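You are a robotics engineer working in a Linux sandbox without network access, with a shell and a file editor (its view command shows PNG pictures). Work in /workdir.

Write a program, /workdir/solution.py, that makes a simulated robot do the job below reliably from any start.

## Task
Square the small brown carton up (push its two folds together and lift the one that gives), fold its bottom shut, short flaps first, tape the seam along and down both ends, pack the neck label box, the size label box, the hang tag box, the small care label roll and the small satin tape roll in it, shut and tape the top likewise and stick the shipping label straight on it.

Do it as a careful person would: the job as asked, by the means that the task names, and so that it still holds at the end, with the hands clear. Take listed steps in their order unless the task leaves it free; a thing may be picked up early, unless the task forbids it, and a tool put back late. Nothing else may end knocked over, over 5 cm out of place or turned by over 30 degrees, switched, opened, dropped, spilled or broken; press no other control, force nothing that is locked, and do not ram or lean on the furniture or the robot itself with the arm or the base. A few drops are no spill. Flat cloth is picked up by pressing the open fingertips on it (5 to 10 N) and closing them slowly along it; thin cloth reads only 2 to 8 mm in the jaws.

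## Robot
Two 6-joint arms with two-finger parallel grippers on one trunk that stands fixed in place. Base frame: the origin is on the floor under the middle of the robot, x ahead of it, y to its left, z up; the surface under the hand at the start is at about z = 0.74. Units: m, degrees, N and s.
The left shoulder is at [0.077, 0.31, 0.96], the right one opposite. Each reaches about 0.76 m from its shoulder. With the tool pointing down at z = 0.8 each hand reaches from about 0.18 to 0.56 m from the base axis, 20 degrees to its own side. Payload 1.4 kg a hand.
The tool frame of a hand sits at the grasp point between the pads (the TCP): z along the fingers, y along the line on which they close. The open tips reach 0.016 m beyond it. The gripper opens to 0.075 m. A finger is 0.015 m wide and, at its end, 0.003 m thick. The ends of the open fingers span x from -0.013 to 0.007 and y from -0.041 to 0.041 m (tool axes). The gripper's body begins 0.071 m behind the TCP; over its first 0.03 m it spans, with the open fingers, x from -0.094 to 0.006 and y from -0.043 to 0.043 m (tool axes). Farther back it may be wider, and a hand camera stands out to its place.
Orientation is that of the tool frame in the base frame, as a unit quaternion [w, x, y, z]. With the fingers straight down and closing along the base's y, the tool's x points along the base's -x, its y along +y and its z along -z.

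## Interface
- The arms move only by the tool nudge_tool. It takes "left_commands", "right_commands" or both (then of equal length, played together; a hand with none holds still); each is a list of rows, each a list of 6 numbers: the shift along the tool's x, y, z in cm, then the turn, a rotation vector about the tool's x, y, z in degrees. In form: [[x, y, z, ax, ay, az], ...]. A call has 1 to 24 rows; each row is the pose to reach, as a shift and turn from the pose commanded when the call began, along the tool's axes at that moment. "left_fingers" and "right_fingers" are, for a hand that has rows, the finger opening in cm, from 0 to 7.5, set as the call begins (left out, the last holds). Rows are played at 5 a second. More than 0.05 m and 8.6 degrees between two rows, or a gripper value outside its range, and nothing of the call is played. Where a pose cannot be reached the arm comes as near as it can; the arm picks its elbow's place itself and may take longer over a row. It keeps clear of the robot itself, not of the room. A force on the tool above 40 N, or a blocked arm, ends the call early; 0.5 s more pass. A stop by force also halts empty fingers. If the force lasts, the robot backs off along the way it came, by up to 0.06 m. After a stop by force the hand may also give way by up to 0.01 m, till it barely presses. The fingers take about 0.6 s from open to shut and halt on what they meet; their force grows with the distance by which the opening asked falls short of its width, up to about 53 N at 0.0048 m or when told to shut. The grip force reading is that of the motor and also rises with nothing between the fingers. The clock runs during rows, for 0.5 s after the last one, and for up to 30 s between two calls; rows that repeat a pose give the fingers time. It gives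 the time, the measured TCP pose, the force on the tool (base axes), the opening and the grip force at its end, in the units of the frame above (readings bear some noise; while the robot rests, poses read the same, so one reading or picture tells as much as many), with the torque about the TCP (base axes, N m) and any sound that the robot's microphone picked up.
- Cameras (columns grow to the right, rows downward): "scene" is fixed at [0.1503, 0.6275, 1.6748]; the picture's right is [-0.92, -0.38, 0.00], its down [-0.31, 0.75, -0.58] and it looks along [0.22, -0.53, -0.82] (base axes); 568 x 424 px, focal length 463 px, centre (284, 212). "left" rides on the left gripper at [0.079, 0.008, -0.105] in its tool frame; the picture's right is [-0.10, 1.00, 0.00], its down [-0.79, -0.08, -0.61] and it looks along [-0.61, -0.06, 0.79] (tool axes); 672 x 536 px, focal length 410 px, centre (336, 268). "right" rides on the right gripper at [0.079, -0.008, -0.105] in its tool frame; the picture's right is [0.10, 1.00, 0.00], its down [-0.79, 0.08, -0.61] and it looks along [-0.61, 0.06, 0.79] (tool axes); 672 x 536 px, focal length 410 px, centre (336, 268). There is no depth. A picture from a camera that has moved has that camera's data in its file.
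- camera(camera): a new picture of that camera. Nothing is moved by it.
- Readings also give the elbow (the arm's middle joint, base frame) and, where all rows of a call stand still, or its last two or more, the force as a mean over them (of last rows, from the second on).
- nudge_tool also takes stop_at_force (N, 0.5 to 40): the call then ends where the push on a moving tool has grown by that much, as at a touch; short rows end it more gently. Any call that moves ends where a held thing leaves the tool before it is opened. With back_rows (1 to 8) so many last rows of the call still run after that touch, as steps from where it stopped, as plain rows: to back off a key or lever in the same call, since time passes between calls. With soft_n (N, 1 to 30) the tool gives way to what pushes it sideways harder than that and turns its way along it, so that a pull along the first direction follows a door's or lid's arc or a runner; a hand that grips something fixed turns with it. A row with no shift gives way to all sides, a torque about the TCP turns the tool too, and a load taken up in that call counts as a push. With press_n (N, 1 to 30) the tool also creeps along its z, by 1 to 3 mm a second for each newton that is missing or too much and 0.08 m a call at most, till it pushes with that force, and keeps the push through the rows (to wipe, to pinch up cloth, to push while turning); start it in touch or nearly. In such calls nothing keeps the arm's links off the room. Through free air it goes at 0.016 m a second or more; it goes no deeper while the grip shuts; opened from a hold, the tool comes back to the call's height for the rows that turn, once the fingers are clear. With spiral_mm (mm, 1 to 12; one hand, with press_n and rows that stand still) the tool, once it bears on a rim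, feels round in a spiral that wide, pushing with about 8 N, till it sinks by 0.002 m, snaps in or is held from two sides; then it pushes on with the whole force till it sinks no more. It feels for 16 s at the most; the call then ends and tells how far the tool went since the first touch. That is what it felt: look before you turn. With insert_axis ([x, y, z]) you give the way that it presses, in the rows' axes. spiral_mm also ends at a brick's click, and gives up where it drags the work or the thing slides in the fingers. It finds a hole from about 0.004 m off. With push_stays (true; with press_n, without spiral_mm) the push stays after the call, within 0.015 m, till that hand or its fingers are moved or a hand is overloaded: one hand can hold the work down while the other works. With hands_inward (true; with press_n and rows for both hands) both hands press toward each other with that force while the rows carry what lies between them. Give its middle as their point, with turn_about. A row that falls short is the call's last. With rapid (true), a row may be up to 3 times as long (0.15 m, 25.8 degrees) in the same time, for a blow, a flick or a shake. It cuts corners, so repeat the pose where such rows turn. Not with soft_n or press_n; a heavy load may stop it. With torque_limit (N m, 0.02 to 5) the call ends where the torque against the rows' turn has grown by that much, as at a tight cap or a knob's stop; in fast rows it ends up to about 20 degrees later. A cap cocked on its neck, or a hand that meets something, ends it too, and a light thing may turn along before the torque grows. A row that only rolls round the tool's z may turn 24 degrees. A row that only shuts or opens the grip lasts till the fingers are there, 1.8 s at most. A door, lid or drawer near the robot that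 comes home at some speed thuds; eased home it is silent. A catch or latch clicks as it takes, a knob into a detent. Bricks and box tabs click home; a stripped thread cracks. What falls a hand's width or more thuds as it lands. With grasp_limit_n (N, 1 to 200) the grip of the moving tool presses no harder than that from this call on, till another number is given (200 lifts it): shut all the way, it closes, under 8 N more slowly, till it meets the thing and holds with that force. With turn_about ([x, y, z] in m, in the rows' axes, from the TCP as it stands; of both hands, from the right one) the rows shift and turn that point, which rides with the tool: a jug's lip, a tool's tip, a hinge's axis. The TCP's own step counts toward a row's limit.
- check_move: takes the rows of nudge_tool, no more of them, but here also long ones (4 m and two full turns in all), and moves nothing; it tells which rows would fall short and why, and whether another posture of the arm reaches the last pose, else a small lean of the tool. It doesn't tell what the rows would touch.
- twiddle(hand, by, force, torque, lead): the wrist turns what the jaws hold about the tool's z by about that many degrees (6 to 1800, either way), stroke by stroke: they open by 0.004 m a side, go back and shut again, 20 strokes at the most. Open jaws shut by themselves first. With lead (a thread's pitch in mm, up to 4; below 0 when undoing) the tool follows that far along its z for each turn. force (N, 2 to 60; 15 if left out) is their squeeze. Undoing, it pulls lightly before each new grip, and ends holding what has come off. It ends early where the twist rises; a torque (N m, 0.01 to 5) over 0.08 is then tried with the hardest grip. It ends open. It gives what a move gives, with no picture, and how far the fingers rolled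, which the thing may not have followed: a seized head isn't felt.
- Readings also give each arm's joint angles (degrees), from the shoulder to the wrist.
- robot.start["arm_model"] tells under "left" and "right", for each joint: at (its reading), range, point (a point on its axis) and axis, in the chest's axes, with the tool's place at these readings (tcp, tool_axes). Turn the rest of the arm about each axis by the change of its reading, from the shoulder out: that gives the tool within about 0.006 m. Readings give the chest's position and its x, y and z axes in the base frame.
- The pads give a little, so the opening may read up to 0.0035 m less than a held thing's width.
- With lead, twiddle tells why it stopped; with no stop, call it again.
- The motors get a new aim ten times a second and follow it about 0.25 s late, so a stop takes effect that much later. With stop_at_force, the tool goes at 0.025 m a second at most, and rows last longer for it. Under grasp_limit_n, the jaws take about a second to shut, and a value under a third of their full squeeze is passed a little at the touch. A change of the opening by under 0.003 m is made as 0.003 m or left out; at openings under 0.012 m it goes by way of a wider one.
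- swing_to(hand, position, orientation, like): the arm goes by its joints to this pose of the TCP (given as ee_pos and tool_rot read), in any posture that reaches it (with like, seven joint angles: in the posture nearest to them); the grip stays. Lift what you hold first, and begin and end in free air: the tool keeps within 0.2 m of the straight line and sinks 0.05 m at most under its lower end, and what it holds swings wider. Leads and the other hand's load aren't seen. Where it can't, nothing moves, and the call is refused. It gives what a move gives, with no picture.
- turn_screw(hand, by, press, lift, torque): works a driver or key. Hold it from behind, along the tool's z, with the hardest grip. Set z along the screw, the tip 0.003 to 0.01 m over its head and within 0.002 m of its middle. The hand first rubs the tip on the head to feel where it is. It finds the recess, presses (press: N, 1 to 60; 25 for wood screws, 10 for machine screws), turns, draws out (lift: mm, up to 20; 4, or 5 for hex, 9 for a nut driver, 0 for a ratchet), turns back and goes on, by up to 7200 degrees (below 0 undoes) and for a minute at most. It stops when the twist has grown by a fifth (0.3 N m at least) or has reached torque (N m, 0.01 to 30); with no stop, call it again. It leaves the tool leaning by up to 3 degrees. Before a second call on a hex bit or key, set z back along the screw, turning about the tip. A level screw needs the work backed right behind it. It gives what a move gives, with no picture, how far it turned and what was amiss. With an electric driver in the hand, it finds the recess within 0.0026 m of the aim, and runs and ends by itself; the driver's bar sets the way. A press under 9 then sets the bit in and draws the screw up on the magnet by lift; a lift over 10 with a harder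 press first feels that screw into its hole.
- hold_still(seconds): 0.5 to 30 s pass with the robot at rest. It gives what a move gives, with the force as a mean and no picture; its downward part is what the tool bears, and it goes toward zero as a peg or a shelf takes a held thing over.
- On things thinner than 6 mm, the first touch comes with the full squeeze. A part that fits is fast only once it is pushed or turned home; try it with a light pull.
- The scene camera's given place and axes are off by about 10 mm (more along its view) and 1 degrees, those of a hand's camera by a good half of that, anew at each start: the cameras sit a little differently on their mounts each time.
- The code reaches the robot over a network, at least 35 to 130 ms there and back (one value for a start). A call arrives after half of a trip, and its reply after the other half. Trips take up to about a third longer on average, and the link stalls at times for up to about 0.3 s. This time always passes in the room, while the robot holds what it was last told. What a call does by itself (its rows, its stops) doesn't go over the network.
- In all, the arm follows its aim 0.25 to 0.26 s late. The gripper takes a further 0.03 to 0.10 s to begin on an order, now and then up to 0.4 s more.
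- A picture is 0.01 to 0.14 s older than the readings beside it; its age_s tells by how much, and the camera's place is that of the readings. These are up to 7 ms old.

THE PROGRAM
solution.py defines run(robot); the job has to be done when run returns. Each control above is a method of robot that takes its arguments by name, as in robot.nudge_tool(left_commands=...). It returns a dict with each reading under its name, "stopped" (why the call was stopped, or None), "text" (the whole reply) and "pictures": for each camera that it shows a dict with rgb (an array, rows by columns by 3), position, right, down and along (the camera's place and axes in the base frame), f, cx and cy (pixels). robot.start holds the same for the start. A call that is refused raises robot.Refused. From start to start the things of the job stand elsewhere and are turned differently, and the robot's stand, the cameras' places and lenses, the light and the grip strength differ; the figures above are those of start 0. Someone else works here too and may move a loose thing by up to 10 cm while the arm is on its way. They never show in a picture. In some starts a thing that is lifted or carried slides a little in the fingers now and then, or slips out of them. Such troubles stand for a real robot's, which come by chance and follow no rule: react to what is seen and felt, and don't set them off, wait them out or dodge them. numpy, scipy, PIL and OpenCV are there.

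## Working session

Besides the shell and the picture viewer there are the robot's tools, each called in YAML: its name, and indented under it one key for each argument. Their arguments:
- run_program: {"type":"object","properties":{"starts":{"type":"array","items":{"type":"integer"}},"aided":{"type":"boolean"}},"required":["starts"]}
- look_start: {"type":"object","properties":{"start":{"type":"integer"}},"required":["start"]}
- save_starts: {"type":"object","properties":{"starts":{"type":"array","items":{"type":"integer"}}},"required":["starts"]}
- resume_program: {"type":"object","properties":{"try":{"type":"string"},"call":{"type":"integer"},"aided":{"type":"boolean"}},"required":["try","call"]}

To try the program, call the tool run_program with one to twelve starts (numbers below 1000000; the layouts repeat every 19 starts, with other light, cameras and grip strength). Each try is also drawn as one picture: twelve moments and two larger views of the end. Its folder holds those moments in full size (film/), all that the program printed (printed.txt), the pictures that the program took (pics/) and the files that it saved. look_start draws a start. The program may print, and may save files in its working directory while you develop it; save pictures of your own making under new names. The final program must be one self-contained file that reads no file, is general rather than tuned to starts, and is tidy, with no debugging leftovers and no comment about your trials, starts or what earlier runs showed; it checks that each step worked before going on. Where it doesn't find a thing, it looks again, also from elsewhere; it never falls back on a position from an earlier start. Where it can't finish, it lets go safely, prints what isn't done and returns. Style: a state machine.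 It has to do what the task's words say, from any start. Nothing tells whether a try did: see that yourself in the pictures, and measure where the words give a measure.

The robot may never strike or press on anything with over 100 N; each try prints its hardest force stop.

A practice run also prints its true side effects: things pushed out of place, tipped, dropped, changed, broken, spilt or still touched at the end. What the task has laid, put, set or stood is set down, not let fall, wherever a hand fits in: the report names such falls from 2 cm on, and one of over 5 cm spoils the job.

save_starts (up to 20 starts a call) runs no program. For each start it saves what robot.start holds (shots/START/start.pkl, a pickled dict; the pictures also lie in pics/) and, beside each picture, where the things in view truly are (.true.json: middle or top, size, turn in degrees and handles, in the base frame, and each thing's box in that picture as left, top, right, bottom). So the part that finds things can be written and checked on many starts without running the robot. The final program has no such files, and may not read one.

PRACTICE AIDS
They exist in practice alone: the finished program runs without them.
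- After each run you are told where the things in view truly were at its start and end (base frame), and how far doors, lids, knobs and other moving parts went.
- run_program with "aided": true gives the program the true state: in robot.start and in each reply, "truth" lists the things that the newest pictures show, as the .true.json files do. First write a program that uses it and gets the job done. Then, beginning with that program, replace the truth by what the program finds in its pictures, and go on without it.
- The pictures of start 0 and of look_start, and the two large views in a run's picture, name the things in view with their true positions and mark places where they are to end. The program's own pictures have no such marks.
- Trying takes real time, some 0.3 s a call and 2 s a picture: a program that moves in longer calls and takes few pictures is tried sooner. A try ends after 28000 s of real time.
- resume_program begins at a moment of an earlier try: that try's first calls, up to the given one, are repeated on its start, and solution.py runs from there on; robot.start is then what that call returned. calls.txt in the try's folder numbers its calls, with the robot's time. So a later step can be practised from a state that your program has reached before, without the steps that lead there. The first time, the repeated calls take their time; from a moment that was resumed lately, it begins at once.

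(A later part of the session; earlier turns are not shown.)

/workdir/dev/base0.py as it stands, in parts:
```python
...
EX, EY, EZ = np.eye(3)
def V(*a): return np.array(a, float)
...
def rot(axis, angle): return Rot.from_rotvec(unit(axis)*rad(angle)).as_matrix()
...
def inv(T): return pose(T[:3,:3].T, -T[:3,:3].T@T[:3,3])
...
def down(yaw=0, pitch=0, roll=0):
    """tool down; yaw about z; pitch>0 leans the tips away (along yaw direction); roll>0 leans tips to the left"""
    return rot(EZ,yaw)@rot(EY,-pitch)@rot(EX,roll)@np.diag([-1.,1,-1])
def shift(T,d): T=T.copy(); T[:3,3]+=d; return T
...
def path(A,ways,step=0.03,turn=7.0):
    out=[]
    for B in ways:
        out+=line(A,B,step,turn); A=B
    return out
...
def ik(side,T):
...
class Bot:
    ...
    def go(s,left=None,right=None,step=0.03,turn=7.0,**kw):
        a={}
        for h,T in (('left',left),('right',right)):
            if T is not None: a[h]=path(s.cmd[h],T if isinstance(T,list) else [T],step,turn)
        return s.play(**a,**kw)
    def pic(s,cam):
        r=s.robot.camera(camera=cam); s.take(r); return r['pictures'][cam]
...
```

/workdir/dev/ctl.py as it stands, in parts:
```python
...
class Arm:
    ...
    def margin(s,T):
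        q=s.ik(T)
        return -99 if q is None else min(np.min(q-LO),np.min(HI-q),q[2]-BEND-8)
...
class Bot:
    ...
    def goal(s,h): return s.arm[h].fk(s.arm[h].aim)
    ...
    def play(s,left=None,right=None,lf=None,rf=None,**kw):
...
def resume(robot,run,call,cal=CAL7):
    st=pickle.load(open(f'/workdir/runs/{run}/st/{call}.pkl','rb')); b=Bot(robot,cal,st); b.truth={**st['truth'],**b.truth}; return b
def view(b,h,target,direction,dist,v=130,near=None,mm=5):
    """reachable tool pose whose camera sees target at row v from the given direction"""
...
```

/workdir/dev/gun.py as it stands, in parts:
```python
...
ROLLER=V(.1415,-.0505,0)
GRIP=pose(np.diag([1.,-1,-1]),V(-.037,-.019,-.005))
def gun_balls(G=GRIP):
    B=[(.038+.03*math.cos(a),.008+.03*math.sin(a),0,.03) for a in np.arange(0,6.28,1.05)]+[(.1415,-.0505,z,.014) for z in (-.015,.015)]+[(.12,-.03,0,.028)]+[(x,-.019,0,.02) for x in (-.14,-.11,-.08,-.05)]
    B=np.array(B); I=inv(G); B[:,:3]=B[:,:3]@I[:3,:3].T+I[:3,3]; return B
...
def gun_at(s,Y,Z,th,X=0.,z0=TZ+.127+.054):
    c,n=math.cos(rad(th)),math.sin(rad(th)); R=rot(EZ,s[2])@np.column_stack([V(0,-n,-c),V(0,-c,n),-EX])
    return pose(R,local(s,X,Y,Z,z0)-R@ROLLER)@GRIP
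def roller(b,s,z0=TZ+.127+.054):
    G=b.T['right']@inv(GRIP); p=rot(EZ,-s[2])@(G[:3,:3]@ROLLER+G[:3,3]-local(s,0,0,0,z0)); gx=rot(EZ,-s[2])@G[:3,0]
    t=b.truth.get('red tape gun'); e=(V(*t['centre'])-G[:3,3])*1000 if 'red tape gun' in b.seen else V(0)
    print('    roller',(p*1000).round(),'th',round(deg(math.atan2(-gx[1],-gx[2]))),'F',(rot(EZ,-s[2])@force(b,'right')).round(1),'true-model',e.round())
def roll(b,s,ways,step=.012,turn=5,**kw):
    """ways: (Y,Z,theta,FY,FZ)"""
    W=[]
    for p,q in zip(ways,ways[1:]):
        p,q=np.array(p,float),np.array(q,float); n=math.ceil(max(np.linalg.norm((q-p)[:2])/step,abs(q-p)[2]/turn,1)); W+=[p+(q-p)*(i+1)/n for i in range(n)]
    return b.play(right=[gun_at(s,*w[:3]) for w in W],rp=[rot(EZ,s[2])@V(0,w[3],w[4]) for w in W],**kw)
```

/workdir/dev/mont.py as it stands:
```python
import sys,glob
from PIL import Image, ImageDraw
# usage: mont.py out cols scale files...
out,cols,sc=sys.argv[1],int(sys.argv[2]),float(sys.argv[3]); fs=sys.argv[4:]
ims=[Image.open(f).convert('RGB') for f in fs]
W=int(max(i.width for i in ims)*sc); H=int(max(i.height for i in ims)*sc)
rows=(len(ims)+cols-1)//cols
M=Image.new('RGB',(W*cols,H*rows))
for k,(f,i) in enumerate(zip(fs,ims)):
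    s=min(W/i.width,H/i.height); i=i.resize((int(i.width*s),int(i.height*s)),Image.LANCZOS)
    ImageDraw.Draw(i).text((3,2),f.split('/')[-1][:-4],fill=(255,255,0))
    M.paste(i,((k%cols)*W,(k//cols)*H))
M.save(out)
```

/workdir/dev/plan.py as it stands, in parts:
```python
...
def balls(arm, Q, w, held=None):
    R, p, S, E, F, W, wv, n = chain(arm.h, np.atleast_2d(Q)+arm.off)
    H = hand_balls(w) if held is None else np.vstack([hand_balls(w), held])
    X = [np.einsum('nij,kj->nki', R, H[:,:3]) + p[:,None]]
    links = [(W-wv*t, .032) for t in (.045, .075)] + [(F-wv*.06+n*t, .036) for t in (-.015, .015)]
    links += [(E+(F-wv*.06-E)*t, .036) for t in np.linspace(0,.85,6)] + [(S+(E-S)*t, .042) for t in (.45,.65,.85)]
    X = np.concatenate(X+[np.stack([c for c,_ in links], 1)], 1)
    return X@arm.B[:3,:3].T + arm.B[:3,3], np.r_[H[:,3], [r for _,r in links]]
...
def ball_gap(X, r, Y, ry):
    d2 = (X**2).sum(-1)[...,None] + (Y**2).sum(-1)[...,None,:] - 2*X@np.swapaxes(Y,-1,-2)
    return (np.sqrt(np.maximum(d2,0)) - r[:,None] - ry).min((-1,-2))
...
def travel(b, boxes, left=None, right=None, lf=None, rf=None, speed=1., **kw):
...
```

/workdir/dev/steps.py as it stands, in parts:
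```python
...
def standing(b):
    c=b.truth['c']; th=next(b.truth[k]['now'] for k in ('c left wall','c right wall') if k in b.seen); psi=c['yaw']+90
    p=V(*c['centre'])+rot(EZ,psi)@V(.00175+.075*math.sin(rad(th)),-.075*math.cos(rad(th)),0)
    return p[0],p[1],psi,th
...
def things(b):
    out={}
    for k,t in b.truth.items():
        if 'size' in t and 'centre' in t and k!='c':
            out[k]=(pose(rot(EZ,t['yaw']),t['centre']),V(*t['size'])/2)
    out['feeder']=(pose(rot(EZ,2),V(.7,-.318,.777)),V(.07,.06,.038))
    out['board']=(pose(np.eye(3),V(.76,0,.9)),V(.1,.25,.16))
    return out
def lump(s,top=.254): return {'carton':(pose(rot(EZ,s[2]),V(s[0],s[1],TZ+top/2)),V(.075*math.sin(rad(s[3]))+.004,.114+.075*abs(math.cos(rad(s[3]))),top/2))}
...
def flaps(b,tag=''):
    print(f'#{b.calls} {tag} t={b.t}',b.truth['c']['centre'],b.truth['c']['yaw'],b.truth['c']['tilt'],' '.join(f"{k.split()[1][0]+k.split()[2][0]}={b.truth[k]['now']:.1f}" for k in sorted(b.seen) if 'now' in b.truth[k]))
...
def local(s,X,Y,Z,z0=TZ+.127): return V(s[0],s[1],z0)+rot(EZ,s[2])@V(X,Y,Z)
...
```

resume_program:
  try: "037_start7"
  call: 135
  aided: true

```text
start 7: the program ran to its end; ended at 252 s after 12 calls; force stops 0; side effects: ship carton back bottom is still touched; ship carton front bottom is still touched; ship gun is still touched; picture: runs/038_start7/film.png
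truly, at the start (base frame, m): small brown carton middle [0.335, -0.004, 0.742], turned -87.0 degrees; neck label box middle [0.322, 0.181, 0.757], turned -19.0 degrees; small brown carton inside top [0.29, -0.006, 0.818], turned -87.0 degrees; size label box middle [0.365, 0.431, 0.755], turned -167.0 degrees; hang tag box middle [0.584, 0.002, 0.758], turned -90.0 degrees; small care label roll middle [0.416, 0.265, 0.756], turned -94.0 degrees; small satin tape roll middle [0.654, 0.303, 0.756], turned -13.0 degrees; shipping label middle [0.667, -0.318, 0.815], turned -88.0 degrees; small brown carton front bottom flap middle [0.246, -0.008, 0.742], turned to 0.0 degrees (shut 90.0, open 0.0); small brown carton left bottom flap middle [0.248, 0.027, 0.748], turned to 0.0 degrees (shut 90.0, open 0.0); small brown carton left wall middle [0.333, 0.032, 0.748], turned to 2.0 degrees (shut 90.0, open 0.0); small brown carton back bottom flap middle [0.254, -0.158, 0.751], turned to 0.0 degrees (shut 90.0, open 0.0); small brown carton back wall middle [0.343, -0.153, 0.751], turned to 178.0 degrees (shut 90.0, open 0.0); small brown carton left top flap middle [0.418, 0.036, 0.748], turned to 0.0 degrees (shut 90.0, open 0.0); small brown carton front top flap middle [0.423, 0.001, 0.742], turned to 0.0 degrees (shut 90.0, open 0.0); small brown carton back top flap middle [0.431, -0.148, 0.751], turned to 0.0 degrees (shut 90.0, open 0.0)
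truly, at the end (base frame, m): small brown carton middle [0.358, -0.068, 0.866], turned -45.0 degrees; neck label box middle [0.27, 0.418, 0.757], turned -10.0 degrees; small brown carton inside top [0.412, -0.014, 0.911], turned -45.0 degrees; size label box middle [0.365, 0.431, 0.755], turned -167.0 degrees; hang tag box middle [0.54, 0.329, 0.758], turned -28.0 degrees; small care label roll middle [0.457, 0.421, 0.756], turned -94.0 degrees; small satin tape roll middle [0.654, 0.303, 0.756], turned -13.0 degrees; shipping label middle [0.667, -0.318, 0.815], turned -88.0 degrees; small brown carton left bottom flap middle [0.362, 0.035, 0.913], turned to 90.0 degrees (shut 90.0, open 0.0); small brown carton front bottom flap middle [0.385, -0.041, 0.917], turned to 89.5 degrees (shut 90.0, open 0.0); small brown carton back bottom flap middle [0.445, 0.008, 0.917], turned to 90.3 degrees (shut 90.0, open 0.0); red tape gun middle [0.493, -0.125, 1.037], turned -67.0 degrees; small brown carton left wall middle [0.336, 0.063, 0.866], turned to 87.4 degrees (shut 90.0, open 0.0); small brown carton back wall middle [0.472, 0.035, 0.866], turned to 92.6 degrees (shut 90.0, open 0.0); small brown carton right bottom flap middle [0.468, -0.068, 0.913], turned to 90.0 degrees (shut 90.0, open 0.0); small brown carton right wall middle [0.494, -0.096, 0.866], turned to 87.4 degrees (shut 90.0, open 0.0)
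truly, parts that move: small brown carton front bottom flap turns from 90 (shut) to 0 (open) degrees: 0 at the start, 0 to 89.5 on the way, 89.5 at the end; small brown carton left bottom flap turns from 90 (shut) to 0 (open) degrees: 0 at the start, 0 to 90 on the way, 90 at the end; small brown carton left wall turns from 90 (shut) to 0 (open) degrees: 2 at the start, 2 to 88.2 on the way, 87.4 at the end; small brown carton back bottom flap turns from 90 (shut) to 0 (open) degrees: 0 at the start, 0 to 90.3 on the way, 90.3 at the end; small brown carton back wall turns from 90 (shut) to 0 (open) degrees: 178 at the start, 91.8 to 178 on the way, 92.6 at the end; small brown carton left top flap turns from 90 (shut) to 0 (open) degrees: 0 at the start, -1.1 to 0 on the way, -1.1 at the end; small brown carton front top flap turns from 90 (shut) to 0 (open) degrees: 0 at the start, 0 to 0 on the way, 0 at the end; small brown carton back top flap turns from 90 (shut) to 0 (open) degrees: 0 at the start, 0 to 0 on the way, 0 at the end
#137 (-0.14, -0.045, -20, 0, 0) t=245.4 [0.359, -0.07, 0.866] -45.0 90 bb=90.3 bw=92.1 fb=88.3 lb=90.0 lw=87.9 rb=90.0 rw=87.9
    roller [   1. -140.  -47.] th -20 F [-1.4  0.2  4.6] true-model [-4. -2. -8.]
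#138 (-0.1255, -0.045, -20, 4, 0) t=246.7 [0.359, -0.07, 0.866] -45.0 90 bb=90.3 bw=92.1 fb=88.3 lb=90.0 lw=87.9 rb=90.0 rw=87.9
    roller [   4. -126.  -52.] th -18 F [-2.5  3.5  2.9] true-model [-2. -4. -9.]
#139 (-0.1255, 0, -10, 4, 0) t=248.2 [0.359, -0.07, 0.866] -45.0 90 bb=90.3 bw=92.1 fb=88.3 lb=90.0 lw=87.9 rb=90.0 rw=87.9
    roller [   7. -126.    1.] th -7 F [-3.5  3.   2.3] true-model [-2. -4. -9.]
  >142 ['heard: rip']
#142 (-0.08, 0.012, 5, 0, -6) t=250.0 [0.359, -0.07, 0.866] -45.0 90 bb=90.3 bw=92.1 fb=88.4 lb=90.0 lw=87.9 rb=90.0 rw=87.9
    roller [ -21. -122.  -27.] th 9 F [-8.   6.8  3. ] true-model [-1. -5. -8.]
#145 (-0.03, 0.012, 5, 0, -6) t=252.0 [0.358, -0.068, 0.866] -45.0 90 bb=90.3 bw=92.6 fb=89.5 lb=90.0 lw=87.4 rb=90.0 rw=87.4
    roller [ -29. -111.  -26.] th 14 F [-11.8  12.7   3.6] true-model [ 1. -7. -7.]
```

```bash
cd /workdir; ls runs/038_start7/pics | grep png | tr '\n' ' '; python3 - <<'E'
import glob,cv2,numpy as np
fs=sorted(glob.glob('/workdir/runs/038_start7/pics/*left.png'))[-3:]
cv2.imwrite('/workdir/tmp/m.png',np.hstack([cv2.resize(cv2.rotate(cv2.imread(f)[200:480,200:480],cv2.ROTATE_180),None,fx=1.5,fy=1.5) for f in fs]))
E
```

```text
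176_right.png 177_scene.png 181_left.png 182_scene.png 184_left.png 185_scene.png 187_left.png 188_scene.png 
```

View /workdir/tmp/m.png

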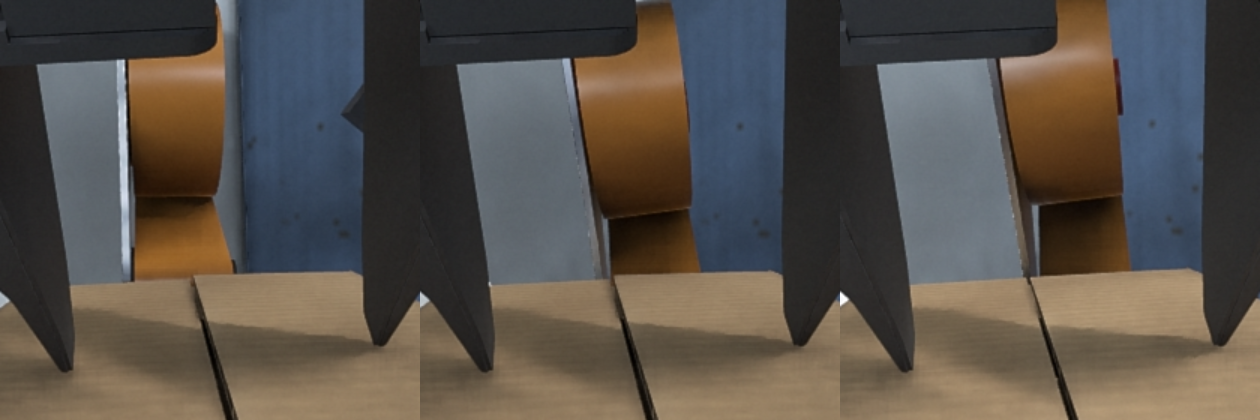

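```bash
cd /workdir; python3 - <<'E'
s=open('dev/gun.py').read()
s=s.replace("""    return b.play(right=[gun_at(s,*w[:3]) for w in W],rp=[rot(EZ,s[2])@V(0,w[3],w[4]) for w in W],**kw)""",
"""    Ts=[shift(gun_at(s,*w[:3]),b.fix) for w in W]; F=[rot(EZ,s[2])@V(0,w[3],w[4]) for w in W]; r=(inv(GRIP)@np.r_[ROLLER,1])[:3]
    return b.play(right=Ts,rp=[np.r_[f,np.cross(T[:3,:3]@r,f)] for T,f in zip(Ts,F)],**kw)""")
s=s.replace("G=b.T['right']@inv(GRIP); p=","G=shift(b.T['right'],-b.fix)@inv(GRIP); p=")
open('dev/gun.py','w').write(s)
E
cat > solution.py <<'E'
import sys; sys.path.insert(0,'/workdir/dev')
from gun import *
def run(robot):
    b=resume(robot,'037_start7',135); b.pic('scene'); s=standing(b); arm=b.arm['right']; arm.held=gun_balls(); arm.load=(.45,V(.062,-.01,0)); b.fix=V(.002,.004,.009)
    W=[(-.16,-.03,-20,0,0),(-.16,0,-20,0,0),(-.14,-.045,-20,0,0),(-.1255,-.045,-20,1,0),(-.1255,-.045,-20,4,0),(-.1255,-.02,-15,4,0),(-.1255,-.004,-10,3,0),(-.1255,.016,-5,0,0),(-.105,.02,0,1,0),(-.1,.012,0,1,-5),(-.03,.012,5,1,-5)]
    for i,j in ((0,2),(2,4),(4,6),(6,8),(8,9),(9,10)):
        roll(b,s,W[i:j+1]); flaps(b,str(W[j])); roller(b,s)
        if j in (8,10): b.pic('left'); b.pic('scene')
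    L=b.goal('left'); b.go(left=shift(L,EZ*.02),lp=[EZ*0]); flaps(b,'let go')
    travel(b,{**things(b),**lump(s,.185)},left=view(b,'left',local(s,0,-.06,.06),V(.5,-.55,-.67),.3)); flaps(b,'away'); b.pic('left'); b.pic('scene')
E
DRY=1 python3 dev/dry.py 037_start7 135 -q
```

```text
dry ok, t= 12.599999999999998
```

resume_program:
  try: "037_start7"
  call: 135
  aided: true

```text
start 7: the program ran to its end; ended at 257 s after 15 calls; force stops 0; side effects: ship gun is still touched; picture: runs/039_start7/film.png
truly, at the start (base frame, m): small brown carton middle [0.335, -0.004, 0.742], turned -87.0 degrees; neck label box middle [0.322, 0.181, 0.757], turned -19.0 degrees; small brown carton inside top [0.29, -0.006, 0.818], turned -87.0 degrees; size label box middle [0.365, 0.431, 0.755], turned -167.0 degrees; hang tag box middle [0.584, 0.002, 0.758], turned -90.0 degrees; small care label roll middle [0.416, 0.265, 0.756], turned -94.0 degrees; small satin tape roll middle [0.654, 0.303, 0.756], turned -13.0 degrees; shipping label middle [0.667, -0.318, 0.815], turned -88.0 degrees; small brown carton front bottom flap middle [0.246, -0.008, 0.742], turned to 0.0 degrees (shut 90.0, open 0.0); small brown carton left bottom flap middle [0.248, 0.027, 0.748], turned to 0.0 degrees (shut 90.0, open 0.0); small brown carton left wall middle [0.333, 0.032, 0.748], turned to 2.0 degrees (shut 90.0, open 0.0); small brown carton back bottom flap middle [0.254, -0.158, 0.751], turned to 0.0 degrees (shut 90.0, open 0.0); small brown carton back wall middle [0.343, -0.153, 0.751], turned to 178.0 degrees (shut 90.0, open 0.0); small brown carton left top flap middle [0.418, 0.036, 0.748], turned to 0.0 degrees (shut 90.0, open 0.0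); small brown carton front top flap middle [0.423, 0.001, 0.742], turned to 0.0 degrees (shut 90.0, open 0.0); small brown carton back top flap middle [0.431, -0.148, 0.751], turned to 0.0 degrees (shut 90.0, open 0.0)
truly, at the end (base frame, m): small brown carton middle [0.357, -0.072, 0.866], turned -45.0 degrees; neck label box middle [0.27, 0.418, 0.757], turned -10.0 degrees; small brown carton inside top [0.411, -0.018, 0.911], turned -45.0 degrees; size label box middle [0.365, 0.431, 0.755], turned -167.0 degrees; hang tag box middle [0.54, 0.329, 0.758], turned -28.0 degrees; small care label roll middle [0.457, 0.421, 0.756], turned -94.0 degrees; small satin tape roll middle [0.654, 0.303, 0.756], turned -13.0 degrees; shipping label middle [0.667, -0.318, 0.815], turned -88.0 degrees; red tape gun middle [0.46, -0.059, 1.075], turned -40.0 degrees; small brown carton left bottom flap middle [0.36, 0.031, 0.913], turned to 90.0 degrees (shut 90.0, open 0.0); small brown carton front bottom flap middle [0.384, -0.045, 0.917], turned to 90.3 degrees (shut 90.0, open 0.0); small brown carton back bottom flap middle [0.442, 0.005, 0.917], turned to 90.3 degrees (shut 90.0, open 0.0); small brown carton left wall middle [0.334, 0.059, 0.866], turned to 87.9 degrees (shut 90.0, open 0.0); small brown carton back wall middle [0.469, 0.032, 0.866], turned to 92.1 degrees (shut 90.0, open 0.0); small brown carton left top flap middle [0.333, 0.06, 0.782], turned to -1.1 degrees (shut 90.0, open 0.0); small brown carton back top flap middle [0.467, 0.031, 0.778], turned to 3.6 degrees (shut 90.0, open 0.0)
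truly, parts that move: small brown carton front bottom flap turns from 90 (shut) to 0 (open) degrees: 0 at the start, 0 to 90.3 on the way, 90.3 at the end; small brown carton left bottom flap turns from 90 (shut) to 0 (open) degrees: 0 at the start, 0 to 90 on the way, 90 at the end; small brown carton left wall turns from 90 (shut) to 0 (open) degrees: 2 at the start, 2 to 87.9 on the way, 87.9 at the end; small brown carton back bottom flap turns from 90 (shut) to 0 (open) degrees: 0 at the start, 0 to 90.3 on the way, 90.3 at the end; small brown carton back wall turns from 90 (shut) to 0 (open) degrees: 178 at the start, 92.1 to 178 on the way, 92.1 at the end; small brown carton left top flap turns from 90 (shut) to 0 (open) degrees: 0 at the start, -1.1 to 0 on the way, -1.1 at the end; small brown carton front top flap turns from 90 (shut) to 0 (open) degrees: 0 at the start, 0 to 0.8 on the way, 0.8 at the end; small brown carton back top flap turns from 90 (shut) to 0 (open) degrees: 0 at the start, 0 to 3.6 on the way, 3.6 at the end
#137 (-0.14, -0.045, -20, 0, 0) t=245.4 [0.359, -0.07, 0.866] -45.0 90 bb=90.3 bw=92.1 fb=88.3 lb=90.0 lw=87.9 rb=90.0 rw=87.9
    roller [   1. -140.  -48.] th -20 F [-1.7  0.2  4.3] true-model [-2.  2.  0.]
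#138 (-0.1255, -0.045, -20, 4, 0) t=246.6 [0.359, -0.07, 0.866] -45.0 90 bb=90.3 bw=92.1 fb=88.3 lb=90.0 lw=87.9 rb=90.0 rw=87.9
    roller [  -0. -126.  -54.] th -20 F [-2.1  4.9  2.5] true-model [-1. -1.  0.]
  >139 ['heard: rip']
#139 (-0.1255, -0.004, -10, 3, 0) t=248.2 [0.359, -0.07, 0.866] -45.0 90 bb=90.3 bw=92.1 fb=88.4 lb=90.0 lw=87.9 rb=90.0 rw=87.9
    roller [   3. -126.   -8.] th -10 F [-3.2  3.8  2. ] true-model [ 1. -1. -1.]
#140 (-0.105, 0.02, 0, 1, 0) t=249.6 [0.359, -0.07, 0.866] -45.0 90 bb=90.3 bw=92.1 fb=88.4 lb=90.0 lw=87.9 rb=90.0 rw=87.9
    roller [  5. -88.  19.] th -2 F [-3.5 -0.8  3.4] true-model [-0.  2.  0.]
  >143 ['heard: rip']
#143 (-0.1, 0.012, 0, 1, -5) t=250.6 [0.36, -0.069, 0.866] -45.0 90 bb=90.3 bw=92.1 fb=90.3 lb=90.0 lw=87.9 rb=90.0 rw=87.9
    roller [  1. -89.   7.] th -2 F [-0.3 -0.4 -0.7] true-model [-1.  2.  2.]
  >144 ['heard: rip']
#144 (-0.03, 0.012, 5, 1, -5) t=252.4 [0.36, -0.069, 0.866] -45.0 90 bb=90.3 bw=92.1 fb=90.3 lb=90.0 lw=87.9 rb=90.0 rw=87.9
    roller [  1. -19.   7.] th 4 F [-3.3 -0.2 -0.5] true-model [1. 2. 3.]
#147 let go t=253.7 [0.357, -0.071, 0.866] -45.0 90 bb=90.3 bw=92.1 fb=90.3 lb=90.0 lt=-1.1 lw=87.9 rw=87.9
#148 away t=257.2 [0.357, -0.072, 0.866] -45.0 90 bb=90.3 bw=92.1 fb=90.3 lb=90.0 lt=-1.1 lw=87.9 rw=87.9
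```

```bash
cd /workdir; python3 - <<'E'
import glob,cv2,numpy as np
fs=sorted(glob.glob('/workdir/runs/039_start7/pics/*left.png'))[-3:]; sc=sorted(glob.glob('/workdir/runs/039_start7/pics/*scene.png'))[-1]
A=np.hstack([cv2.resize(cv2.rotate(cv2.imread(f)[150:480,170:506],cv2.ROTATE_180),None,fx=2,fy=1.2) for f in fs[:2]])
B=np.hstack([cv2.rotate(cv2.imread(fs[2]),cv2.ROTATE_180),cv2.resize(cv2.imread(sc)[0:268,150:486],None,fx=2,fy=2)])
cv2.imwrite('/workdir/tmp/m.png',np.vstack([A,B]))
E
```

```text
(no output)
```

View /workdir/tmp/m.png

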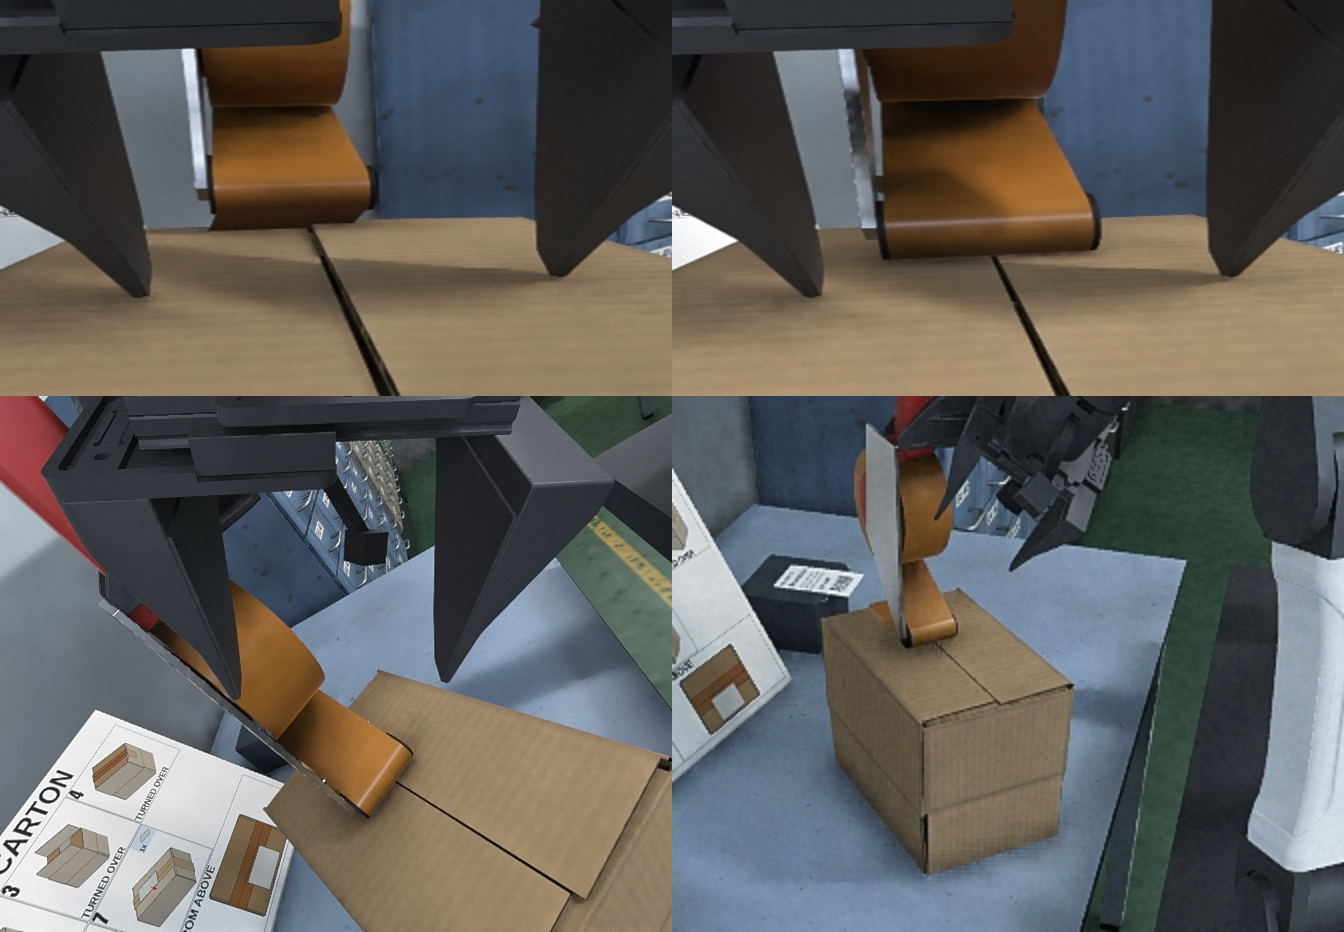

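```bash
cd /workdir
cat > solution.py <<'E'
import sys; sys.path.insert(0,'/workdir/dev')
from gun import *
def run(robot):
    b=resume(robot,'039_start7',150); s=(.411,-.018,45,90); arm=b.arm['right']; arm.held=gun_balls(); arm.load=(.45,V(.062,-.01,0)); b.fix=V(.002,.004,.007)
    H=tip(down(s[2]-90,35,-25),local(s,.06,.08,.054)); la=b.arm['left']
    for w in ((0,.012,0),(.08,.012,-10),(.14,.012,-20),(.19,.012,-20),(.19,.02,-60)):
        q=arm.ik(gun_at(s,*w)); Y,ry=balls(arm,q,.022,arm.held); print(w,arm.margin(gun_at(s,*w)),q.round(),la.margin(H),ball_gap(*balls(la,la.ik(H),0),Y[0],ry))
    travel(b,{**things(b),**lump(s,.181)},left=shift(H,EZ*.02),lf=0); b.go(left=H,step=.008); b.play(left=[H]*2,lp=-EZ*10); flaps(b,'anchor')
    W=[(-.03,.012,5,1,-5),(.09,.012,-10,0,-5),(.10,.013,-10,0,0),(.185,.014,-20,0,0),(.19,.018,-40,0,0),(.19,.022,-55,0,0),(.19,.026,-70,0,0),(.21,.026,-70,0,0)]
    for i,j in ((0,1),(1,3),(3,4),(4,5),(5,6),(6,7)):
        roll(b,s,W[i:j+1]); flaps(b,str(W[j])); roller(b,s)
        if j>=3: b.pic('scene')
E
DRY=1 python3 dev/dry.py 039_start7 150 | grep -v '^#\|array\|>\|roller'
```

```text
(0, 0.012, 0) 48.24471799067349 [ 29.  -7. 127. -28.  73.   0.] 47.981212103859136 [0.0738]
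(0.08, 0.012, -10) 44.99651655250727 [ 37.  -9. 130. -30.  81.  10.] 47.981212103859136 [0.0278]
(0.14, 0.012, -20) 41.886357008666835 [ 41.  -8. 133. -34.  86.  20.] 47.981212103859136 [0.0278]
(0.19, 0.012, -20) 42.20671969010198 [ 51.  -8. 133. -34.  96.  20.] 47.981212103859136 [0.0258]
(0.19, 0.02, -60) 24.035735640772437 [ 31.  10. 145. -64.  76.  60.] 47.981212103859136 [0.0276]dry ok, t= 16.8
```

resume_program:
  try: "039_start7"
  call: 150
  aided: true

```text
start 7: the program ran to its end; ended at 275 s after 14 calls; force stops 0; side effects: ship carton back bottom is still touched; ship gun is still touched; picture: runs/040_start7/film.png
truly, at the start (base frame, m): small brown carton middle [0.335, -0.004, 0.742], turned -87.0 degrees; neck label box middle [0.322, 0.181, 0.757], turned -19.0 degrees; small brown carton inside top [0.29, -0.006, 0.818], turned -87.0 degrees; size label box middle [0.365, 0.431, 0.755], turned -167.0 degrees; hang tag box middle [0.584, 0.002, 0.758], turned -90.0 degrees; small care label roll middle [0.416, 0.265, 0.756], turned -94.0 degrees; small satin tape roll middle [0.654, 0.303, 0.756], turned -13.0 degrees; shipping label middle [0.667, -0.318, 0.815], turned -88.0 degrees; small brown carton front bottom flap middle [0.246, -0.008, 0.742], turned to 0.0 degrees (shut 90.0, open 0.0); small brown carton left bottom flap middle [0.248, 0.027, 0.748], turned to 0.0 degrees (shut 90.0, open 0.0); small brown carton left wall middle [0.333, 0.032, 0.748], turned to 2.0 degrees (shut 90.0, open 0.0); small brown carton back bottom flap middle [0.254, -0.158, 0.751], turned to 0.0 degrees (shut 90.0, open 0.0); small brown carton back wall middle [0.343, -0.153, 0.751], turned to 178.0 degrees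 (shut 90.0, open 0.0); small brown carton left top flap middle [0.418, 0.036, 0.748], turned to 0.0 degrees (shut 90.0, open 0.0); small brown carton front top flap middle [0.423, 0.001, 0.742], turned to 0.0 degrees (shut 90.0, open 0.0); small brown carton back top flap middle [0.431, -0.148, 0.751], turned to 0.0 degrees (shut 90.0, open 0.0)
truly, at the end (base frame, m): small brown carton middle [0.355, -0.074, 0.866], turned -45.0 degrees; neck label box middle [0.27, 0.418, 0.757], turned -10.0 degrees; small brown carton inside top [0.409, -0.02, 0.911], turned -45.0 degrees; size label box middle [0.365, 0.431, 0.755], turned -167.0 degrees; hang tag box middle [0.54, 0.329, 0.758], turned -28.0 degrees; small care label roll middle [0.457, 0.421, 0.756], turned -94.0 degrees; small satin tape roll middle [0.654, 0.303, 0.756], turned -13.0 degrees; shipping label middle [0.667, -0.318, 0.815], turned -88.0 degrees; red tape gun middle [0.381, 0.029, 0.996], turned 129.0 degrees; small brown carton left bottom flap middle [0.358, 0.03, 0.913], turned to 90.0 degrees (shut 90.0, open 0.0); small brown carton left wall middle [0.332, 0.058, 0.866], turned to 87.8 degrees (shut 90.0, open 0.0); small brown carton back bottom flap middle [0.44, 0.004, 0.917], turned to 90.3 degrees (shut 90.0, open 0.0); small brown carton back wall middle [0.468, 0.031, 0.866], turned to 92.2 degrees (shut 90.0, open 0.0); small brown carton front bottom flap middle [0.382, -0.047, 0.917], turned to 90.3 degrees (shut 90.0, open 0.0); small brown carton right bottom flap middle [0.464, -0.073, 0.913], turned to 90.0 degrees (shut 90.0, open 0.0); small brown carton left top flap middle [0.332, 0.058, 0.781], turned to -1.1 degrees (shut 90.0, open 0.0)
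truly, parts that move: small brown carton front bottom flap turns from 90 (shut) to 0 (open) degrees: 0 at the start, 0 to 90.3 on the way, 90.3 at the end; small brown carton left bottom flap turns from 90 (shut) to 0 (open) degrees: 0 at the start, 0 to 90 on the way, 90 at the end; small brown carton left wall turns from 90 (shut) to 0 (open) degrees: 2 at the start, 2 to 87.9 on the way, 87.8 at the end; small brown carton back bottom flap turns from 90 (shut) to 0 (open) degrees: 0 at the start, 0 to 90.3 on the way, 90.3 at the end; small brown carton back wall turns from 90 (shut) to 0 (open) degrees: 178 at the start, 92.1 to 178 on the way, 92.2 at the end; small brown carton left top flap turns from 90 (shut) to 0 (open) degrees: 0 at the start, -1.1 to 0 on the way, -1.1 at the end; small brown carton front top flap turns from 90 (shut) to 0 (open) degrees: 0 at the start, 0 to 0 on the way, 0 at the end; small brown carton back top flap turns from 90 (shut) to 0 (open) degrees: 0 at the start, 0 to 0 on the way, 0 at the end
(0, 0.012, 0) 48.24471799067349 [ 29.  -7. 127. -28.  73.   0.] 47.981212103859136 [0.0738]
(0.08, 0.012, -10) 44.99651655250727 [ 37.  -9. 130. -30.  81.  10.] 47.981212103859136 [0.0278]
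(0.14, 0.012, -20) 41.886357008666835 [ 41.  -8. 133. -34.  86.  20.] 47.981212103859136 [0.0278]
(0.19, 0.012, -20) 42.20671969010198 [ 51.  -8. 133. -34.  96.  20.] 47.981212103859136 [0.0258]
(0.19, 0.02, -60) 24.035735640772437 [ 31.  10. 145. -64.  76.  60.] 47.981212103859136 [0.0276]
#153 anchor t=264.3 [0.355, -0.073, 0.866] -45.0 90 bb=90.3 bw=92.1 fb=90.3 lb=90.0 lt=-1.1 lw=87.9 rb=90.0
  >154 ['heard: rip, rip']
#154 (0.09, 0.012, -10, 0, -5) t=266.9 [0.355, -0.074, 0.866] -45.0 90 bb=90.3 bw=92.2 fb=90.3 lb=90.0 lt=-1.1 lw=87.8 rb=90.0
    roller [ 1. 86.  9.] th -9 F [-1.  -0.3 -0.7] true-model [-1.  3.  1.]
  >155 ['heard: snap']
#155 (0.185, 0.014, -20, 0, 0) t=269.6 [0.354, -0.074, 0.866] -45.0 90 bb=90.3 bw=92.2 fb=90.3 lb=90.0 lt=-1.1 lw=87.8 rb=90.0
    roller [  1. 188.  17.] th -20 F [ 0.3 -0.1  3.8] true-model [-1.  4.  0.]
#157 (0.19, 0.018, -40, 0, 0) t=271.2 [0.354, -0.075, 0.866] -45.0 90 bb=90.3 bw=92.2 fb=90.3 lb=90.0 lt=-1.1 lw=87.8 rb=90.0
    roller [  2. 189.  17.] th -40 F [-1.3  0.2  3.9] true-model [-3.  6.  1.]
#159 (0.19, 0.022, -55, 0, 0) t=272.7 [0.354, -0.075, 0.866] -45.0 90 bb=90.3 bw=92.2 fb=90.3 lb=89.9 lt=-1.1 lw=87.8 rb=90.0
    roller [  8. 186.  40.] th -55 F [3.1 1.  2.2] true-model [-2.  4.  2.]
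#161 (0.19, 0.026, -70, 0, 0) t=274.0 [0.355, -0.074, 0.866] -45.0 90 bb=90.3 bw=92.2 fb=90.3 lb=90.0 lt=-1.1 lw=87.8 rb=90.0
    roller [ 11. 183.  69.] th -70 F [ 2.1  1.3 -0.6] true-model [-0.  3.  4.]
#163 (0.21, 0.026, -70, 0, 0) t=275.0 [0.355, -0.074, 0.866] -45.0 90 bb=90.3 bw=92.2 fb=90.3 lb=90.0 lt=-1.1 lw=87.8 rb=90.0
    roller [ 14. 202.  73.] th -71 F [ 1.   1.5 -0.9] true-model [-0.  4.  3.]
```

```bash
cd /workdir; python3 - <<'E'
import glob,cv2,numpy as np
sc=sorted(glob.glob('/workdir/runs/040_start7/pics/*scene.png'))[-5:]
cv2.imwrite('/workdir/tmp/m.png',np.hstack([cv2.resize(cv2.imread(f)[60:260,240:380],None,fx=2,fy=2,interpolation=cv2.INTER_CUBIC) for f in sc]))
E
```

```text
(no output)
```

View /workdir/tmp/m.png

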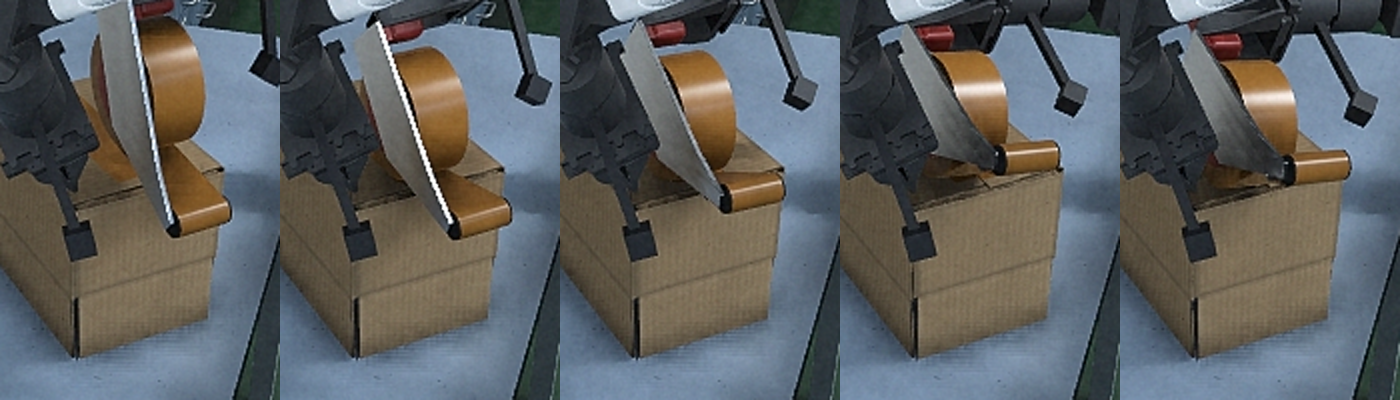

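```bash
cd /workdir; cat > solution.py <<'E'
import sys; sys.path.insert(0,'/workdir/dev')
from gun import *
def run(robot):
    b=resume(robot,'040_start7',156); s=(.409,-.02,45,90); arm=b.arm['right']; arm.held=gun_balls(); arm.load=(.45,V(.062,-.01,0)); b.fix=V(.002,.004,.007)
    b.go(left=shift(b.goal('left'),EZ*.02),lp=[EZ*0]); roll(b,s,[(.185,.014,-20,0,0),(.185,.06,-20,0,0)]); B={**things(b),**lump(s,.181)}; B.pop('red tape gun')
    travel(b,B,right=gun_at(s,-.2,.06,0),speed=.8)
    travel(b,B,left=view(b,'left',local(s,0,.08,.04),rot(EZ,45)@V(.25,-.7,-.67),.28),lf=.075); b.pic('left'); b.pic('scene'); flaps(b)
    travel(b,B,left=view(b,'left',local(s,0,-.03,.05),rot(EZ,45)@V(0,-.25,-1),.26)); b.pic('left')
    T=view(b,'left',local(s,0,-.2,.14),rot(EZ,45)@V(.55,-.8,-.1),.3)
    if T is not None: travel(b,B,left=T); b.pic('left')
E
DRY=1 python3 dev/dry.py 040_start7 156 -q
```

```text
dry ok, t= 14.600000000000001
```

resume_program:
  try: "040_start7"
  call: 156

```text
start 7: the program crashed; ended at 277 s after 6 calls; force stops 0; side effects: ship gun is still touched; picture: runs/041_start7/film.png
truly, at the start (base frame, m): small brown carton middle [0.335, -0.004, 0.742], turned -87.0 degrees; neck label box middle [0.322, 0.181, 0.757], turned -19.0 degrees; small brown carton inside top [0.29, -0.006, 0.818], turned -87.0 degrees; size label box middle [0.365, 0.431, 0.755], turned -167.0 degrees; hang tag box middle [0.584, 0.002, 0.758], turned -90.0 degrees; small care label roll middle [0.416, 0.265, 0.756], turned -94.0 degrees; small satin tape roll middle [0.654, 0.303, 0.756], turned -13.0 degrees; shipping label middle [0.667, -0.318, 0.815], turned -88.0 degrees; small brown carton front bottom flap middle [0.246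, -0.008, 0.742], turned to 0.0 degrees (shut 90.0, open 0.0); small brown carton left bottom flap middle [0.248, 0.027, 0.748], turned to 0.0 degrees (shut 90.0, open 0.0); small brown carton left wall middle [0.333, 0.032, 0.748], turned to 2.0 degrees (shut 90.0, open 0.0); small brown carton back bottom flap middle [0.254, -0.158, 0.751], turned to 0.0 degrees (shut 90.0, open 0.0); small brown carton back wall middle [0.343, -0.153, 0.751], turned to 178.0 degrees (shut 90.0, open 0.0); small brown carton left top flap middle [0.418, 0.036, 0.748], turned to 0.0 degrees (shut 90.0, open 0.0); small brown carton front top flap middle [0.423, 0.001, 0.742], turned to 0.0 degrees (shut 90.0, open 0.0); small brown carton back top flap middle [0.431, -0.148, 0.751], turned to 0.0 degrees (shut 90.0, open 0.0)
truly, at the end (base frame, m): small brown carton middle [0.354, -0.074, 0.866], turned -45.0 degrees; neck label box middle [0.27, 0.418, 0.757], turned -10.0 degrees; small brown carton inside top [0.409, -0.02, 0.911], turned -45.0 degrees; size label box middle [0.365, 0.431, 0.755], turned -167.0 degrees; hang tag box middle [0.54, 0.329, 0.758], turned -28.0 degrees; small care label roll middle [0.457, 0.421, 0.756], turned -94.0 degrees; small satin tape roll middle [0.654, 0.303, 0.756], turned -13.0 degrees; shipping label middle [0.667, -0.318, 0.815], turned -88.0 degrees; red tape gun middle [0.584, -0.199, 1.109], turned 94.0 degrees; small brown carton left bottom flap middle [0.358, 0.029, 0.913], turned to 90.0 degrees (shut 90.0, open 0.0); small brown carton left wall middle [0.332, 0.057, 0.866], turned to 87.8 degrees (shut 90.0, open 0.0); small brown carton front bottom flap middle [0.381, -0.047, 0.917], turned to 90.3 degrees (shut 90.0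, open 0.0); small brown carton back bottom flap middle [0.44, 0.003, 0.917], turned to 90.3 degrees (shut 90.0, open 0.0); small brown carton back wall middle [0.467, 0.03, 0.866], turned to 92.2 degrees (shut 90.0, open 0.0); small brown carton left top flap middle [0.331, 0.058, 0.782], turned to -1.1 degrees (shut 90.0, open 0.0); small brown carton back top flap middle [0.466, 0.03, 0.778], turned to 1.3 degrees (shut 90.0, open 0.0)
truly, parts that move: small brown carton front bottom flap turns from 90 (shut) to 0 (open) degrees: 0 at the start, 0 to 90.3 on the way, 90.3 at the end; small brown carton left bottom flap turns from 90 (shut) to 0 (open) degrees: 0 at the start, 0 to 90 on the way, 90 at the end; small brown carton left wall turns from 90 (shut) to 0 (open) degrees: 2 at the start, 2 to 87.9 on the way, 87.8 at the end; small brown carton back bottom flap turns from 90 (shut) to 0 (open) degrees: 0 at the start, 0 to 90.3 on the way, 90.3 at the end; small brown carton back wall turns from 90 (shut) to 0 (open) degrees: 178 at the start, 92.1 to 178 on the way, 92.2 at the end; small brown carton left top flap turns from 90 (shut) to 0 (open) degrees: 0 at the start, -1.1 to 0 on the way, -1.1 at the end; small brown carton front top flap turns from 90 (shut) to 0 (open) degrees: 0 at the start, 0 to 0 on the way, 0 at the end; small brown carton back top flap turns from 90 (shut) to 0 (open) degrees: 0 at the start, 0 to 3.6 on the way, 1.3 at the end
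Traceback (most recent call last):
  File "solution.py", line 7, in run
    travel(b,B,left=view(b,'left',local(s,0,.08,.04),rot(EZ,45)@V(.25,-.7,-.67),.28),lf=.075); b.pic('left'); b.pic('scene'); flaps(b)
                                                                                                                              ~~~~~^^^
  File "/workdir/dev/steps.py", line 118, in flaps
    print(f'#{b.calls} {tag} t={b.t}',b.truth['c']['centre'],b.truth['c']['yaw'],b.truth['c']['tilt'],' '.join(f"{k.split()[1][0]+k.split()[2][0]}={b.truth[k]['now']:.1f}" for k in sorted(b.seen) if 'now' in b.truth[k]))
                                                                                                                                                                                            ^^^^^^
AttributeError: 'Bot' object has no attribute 'seen'
```

```bash
cd /workdir; python3 dev/mont.py tmp/m.png 2 1 $(ls runs/041_start7/pics/*.png | tail -4)
```

```text
(no output)
```

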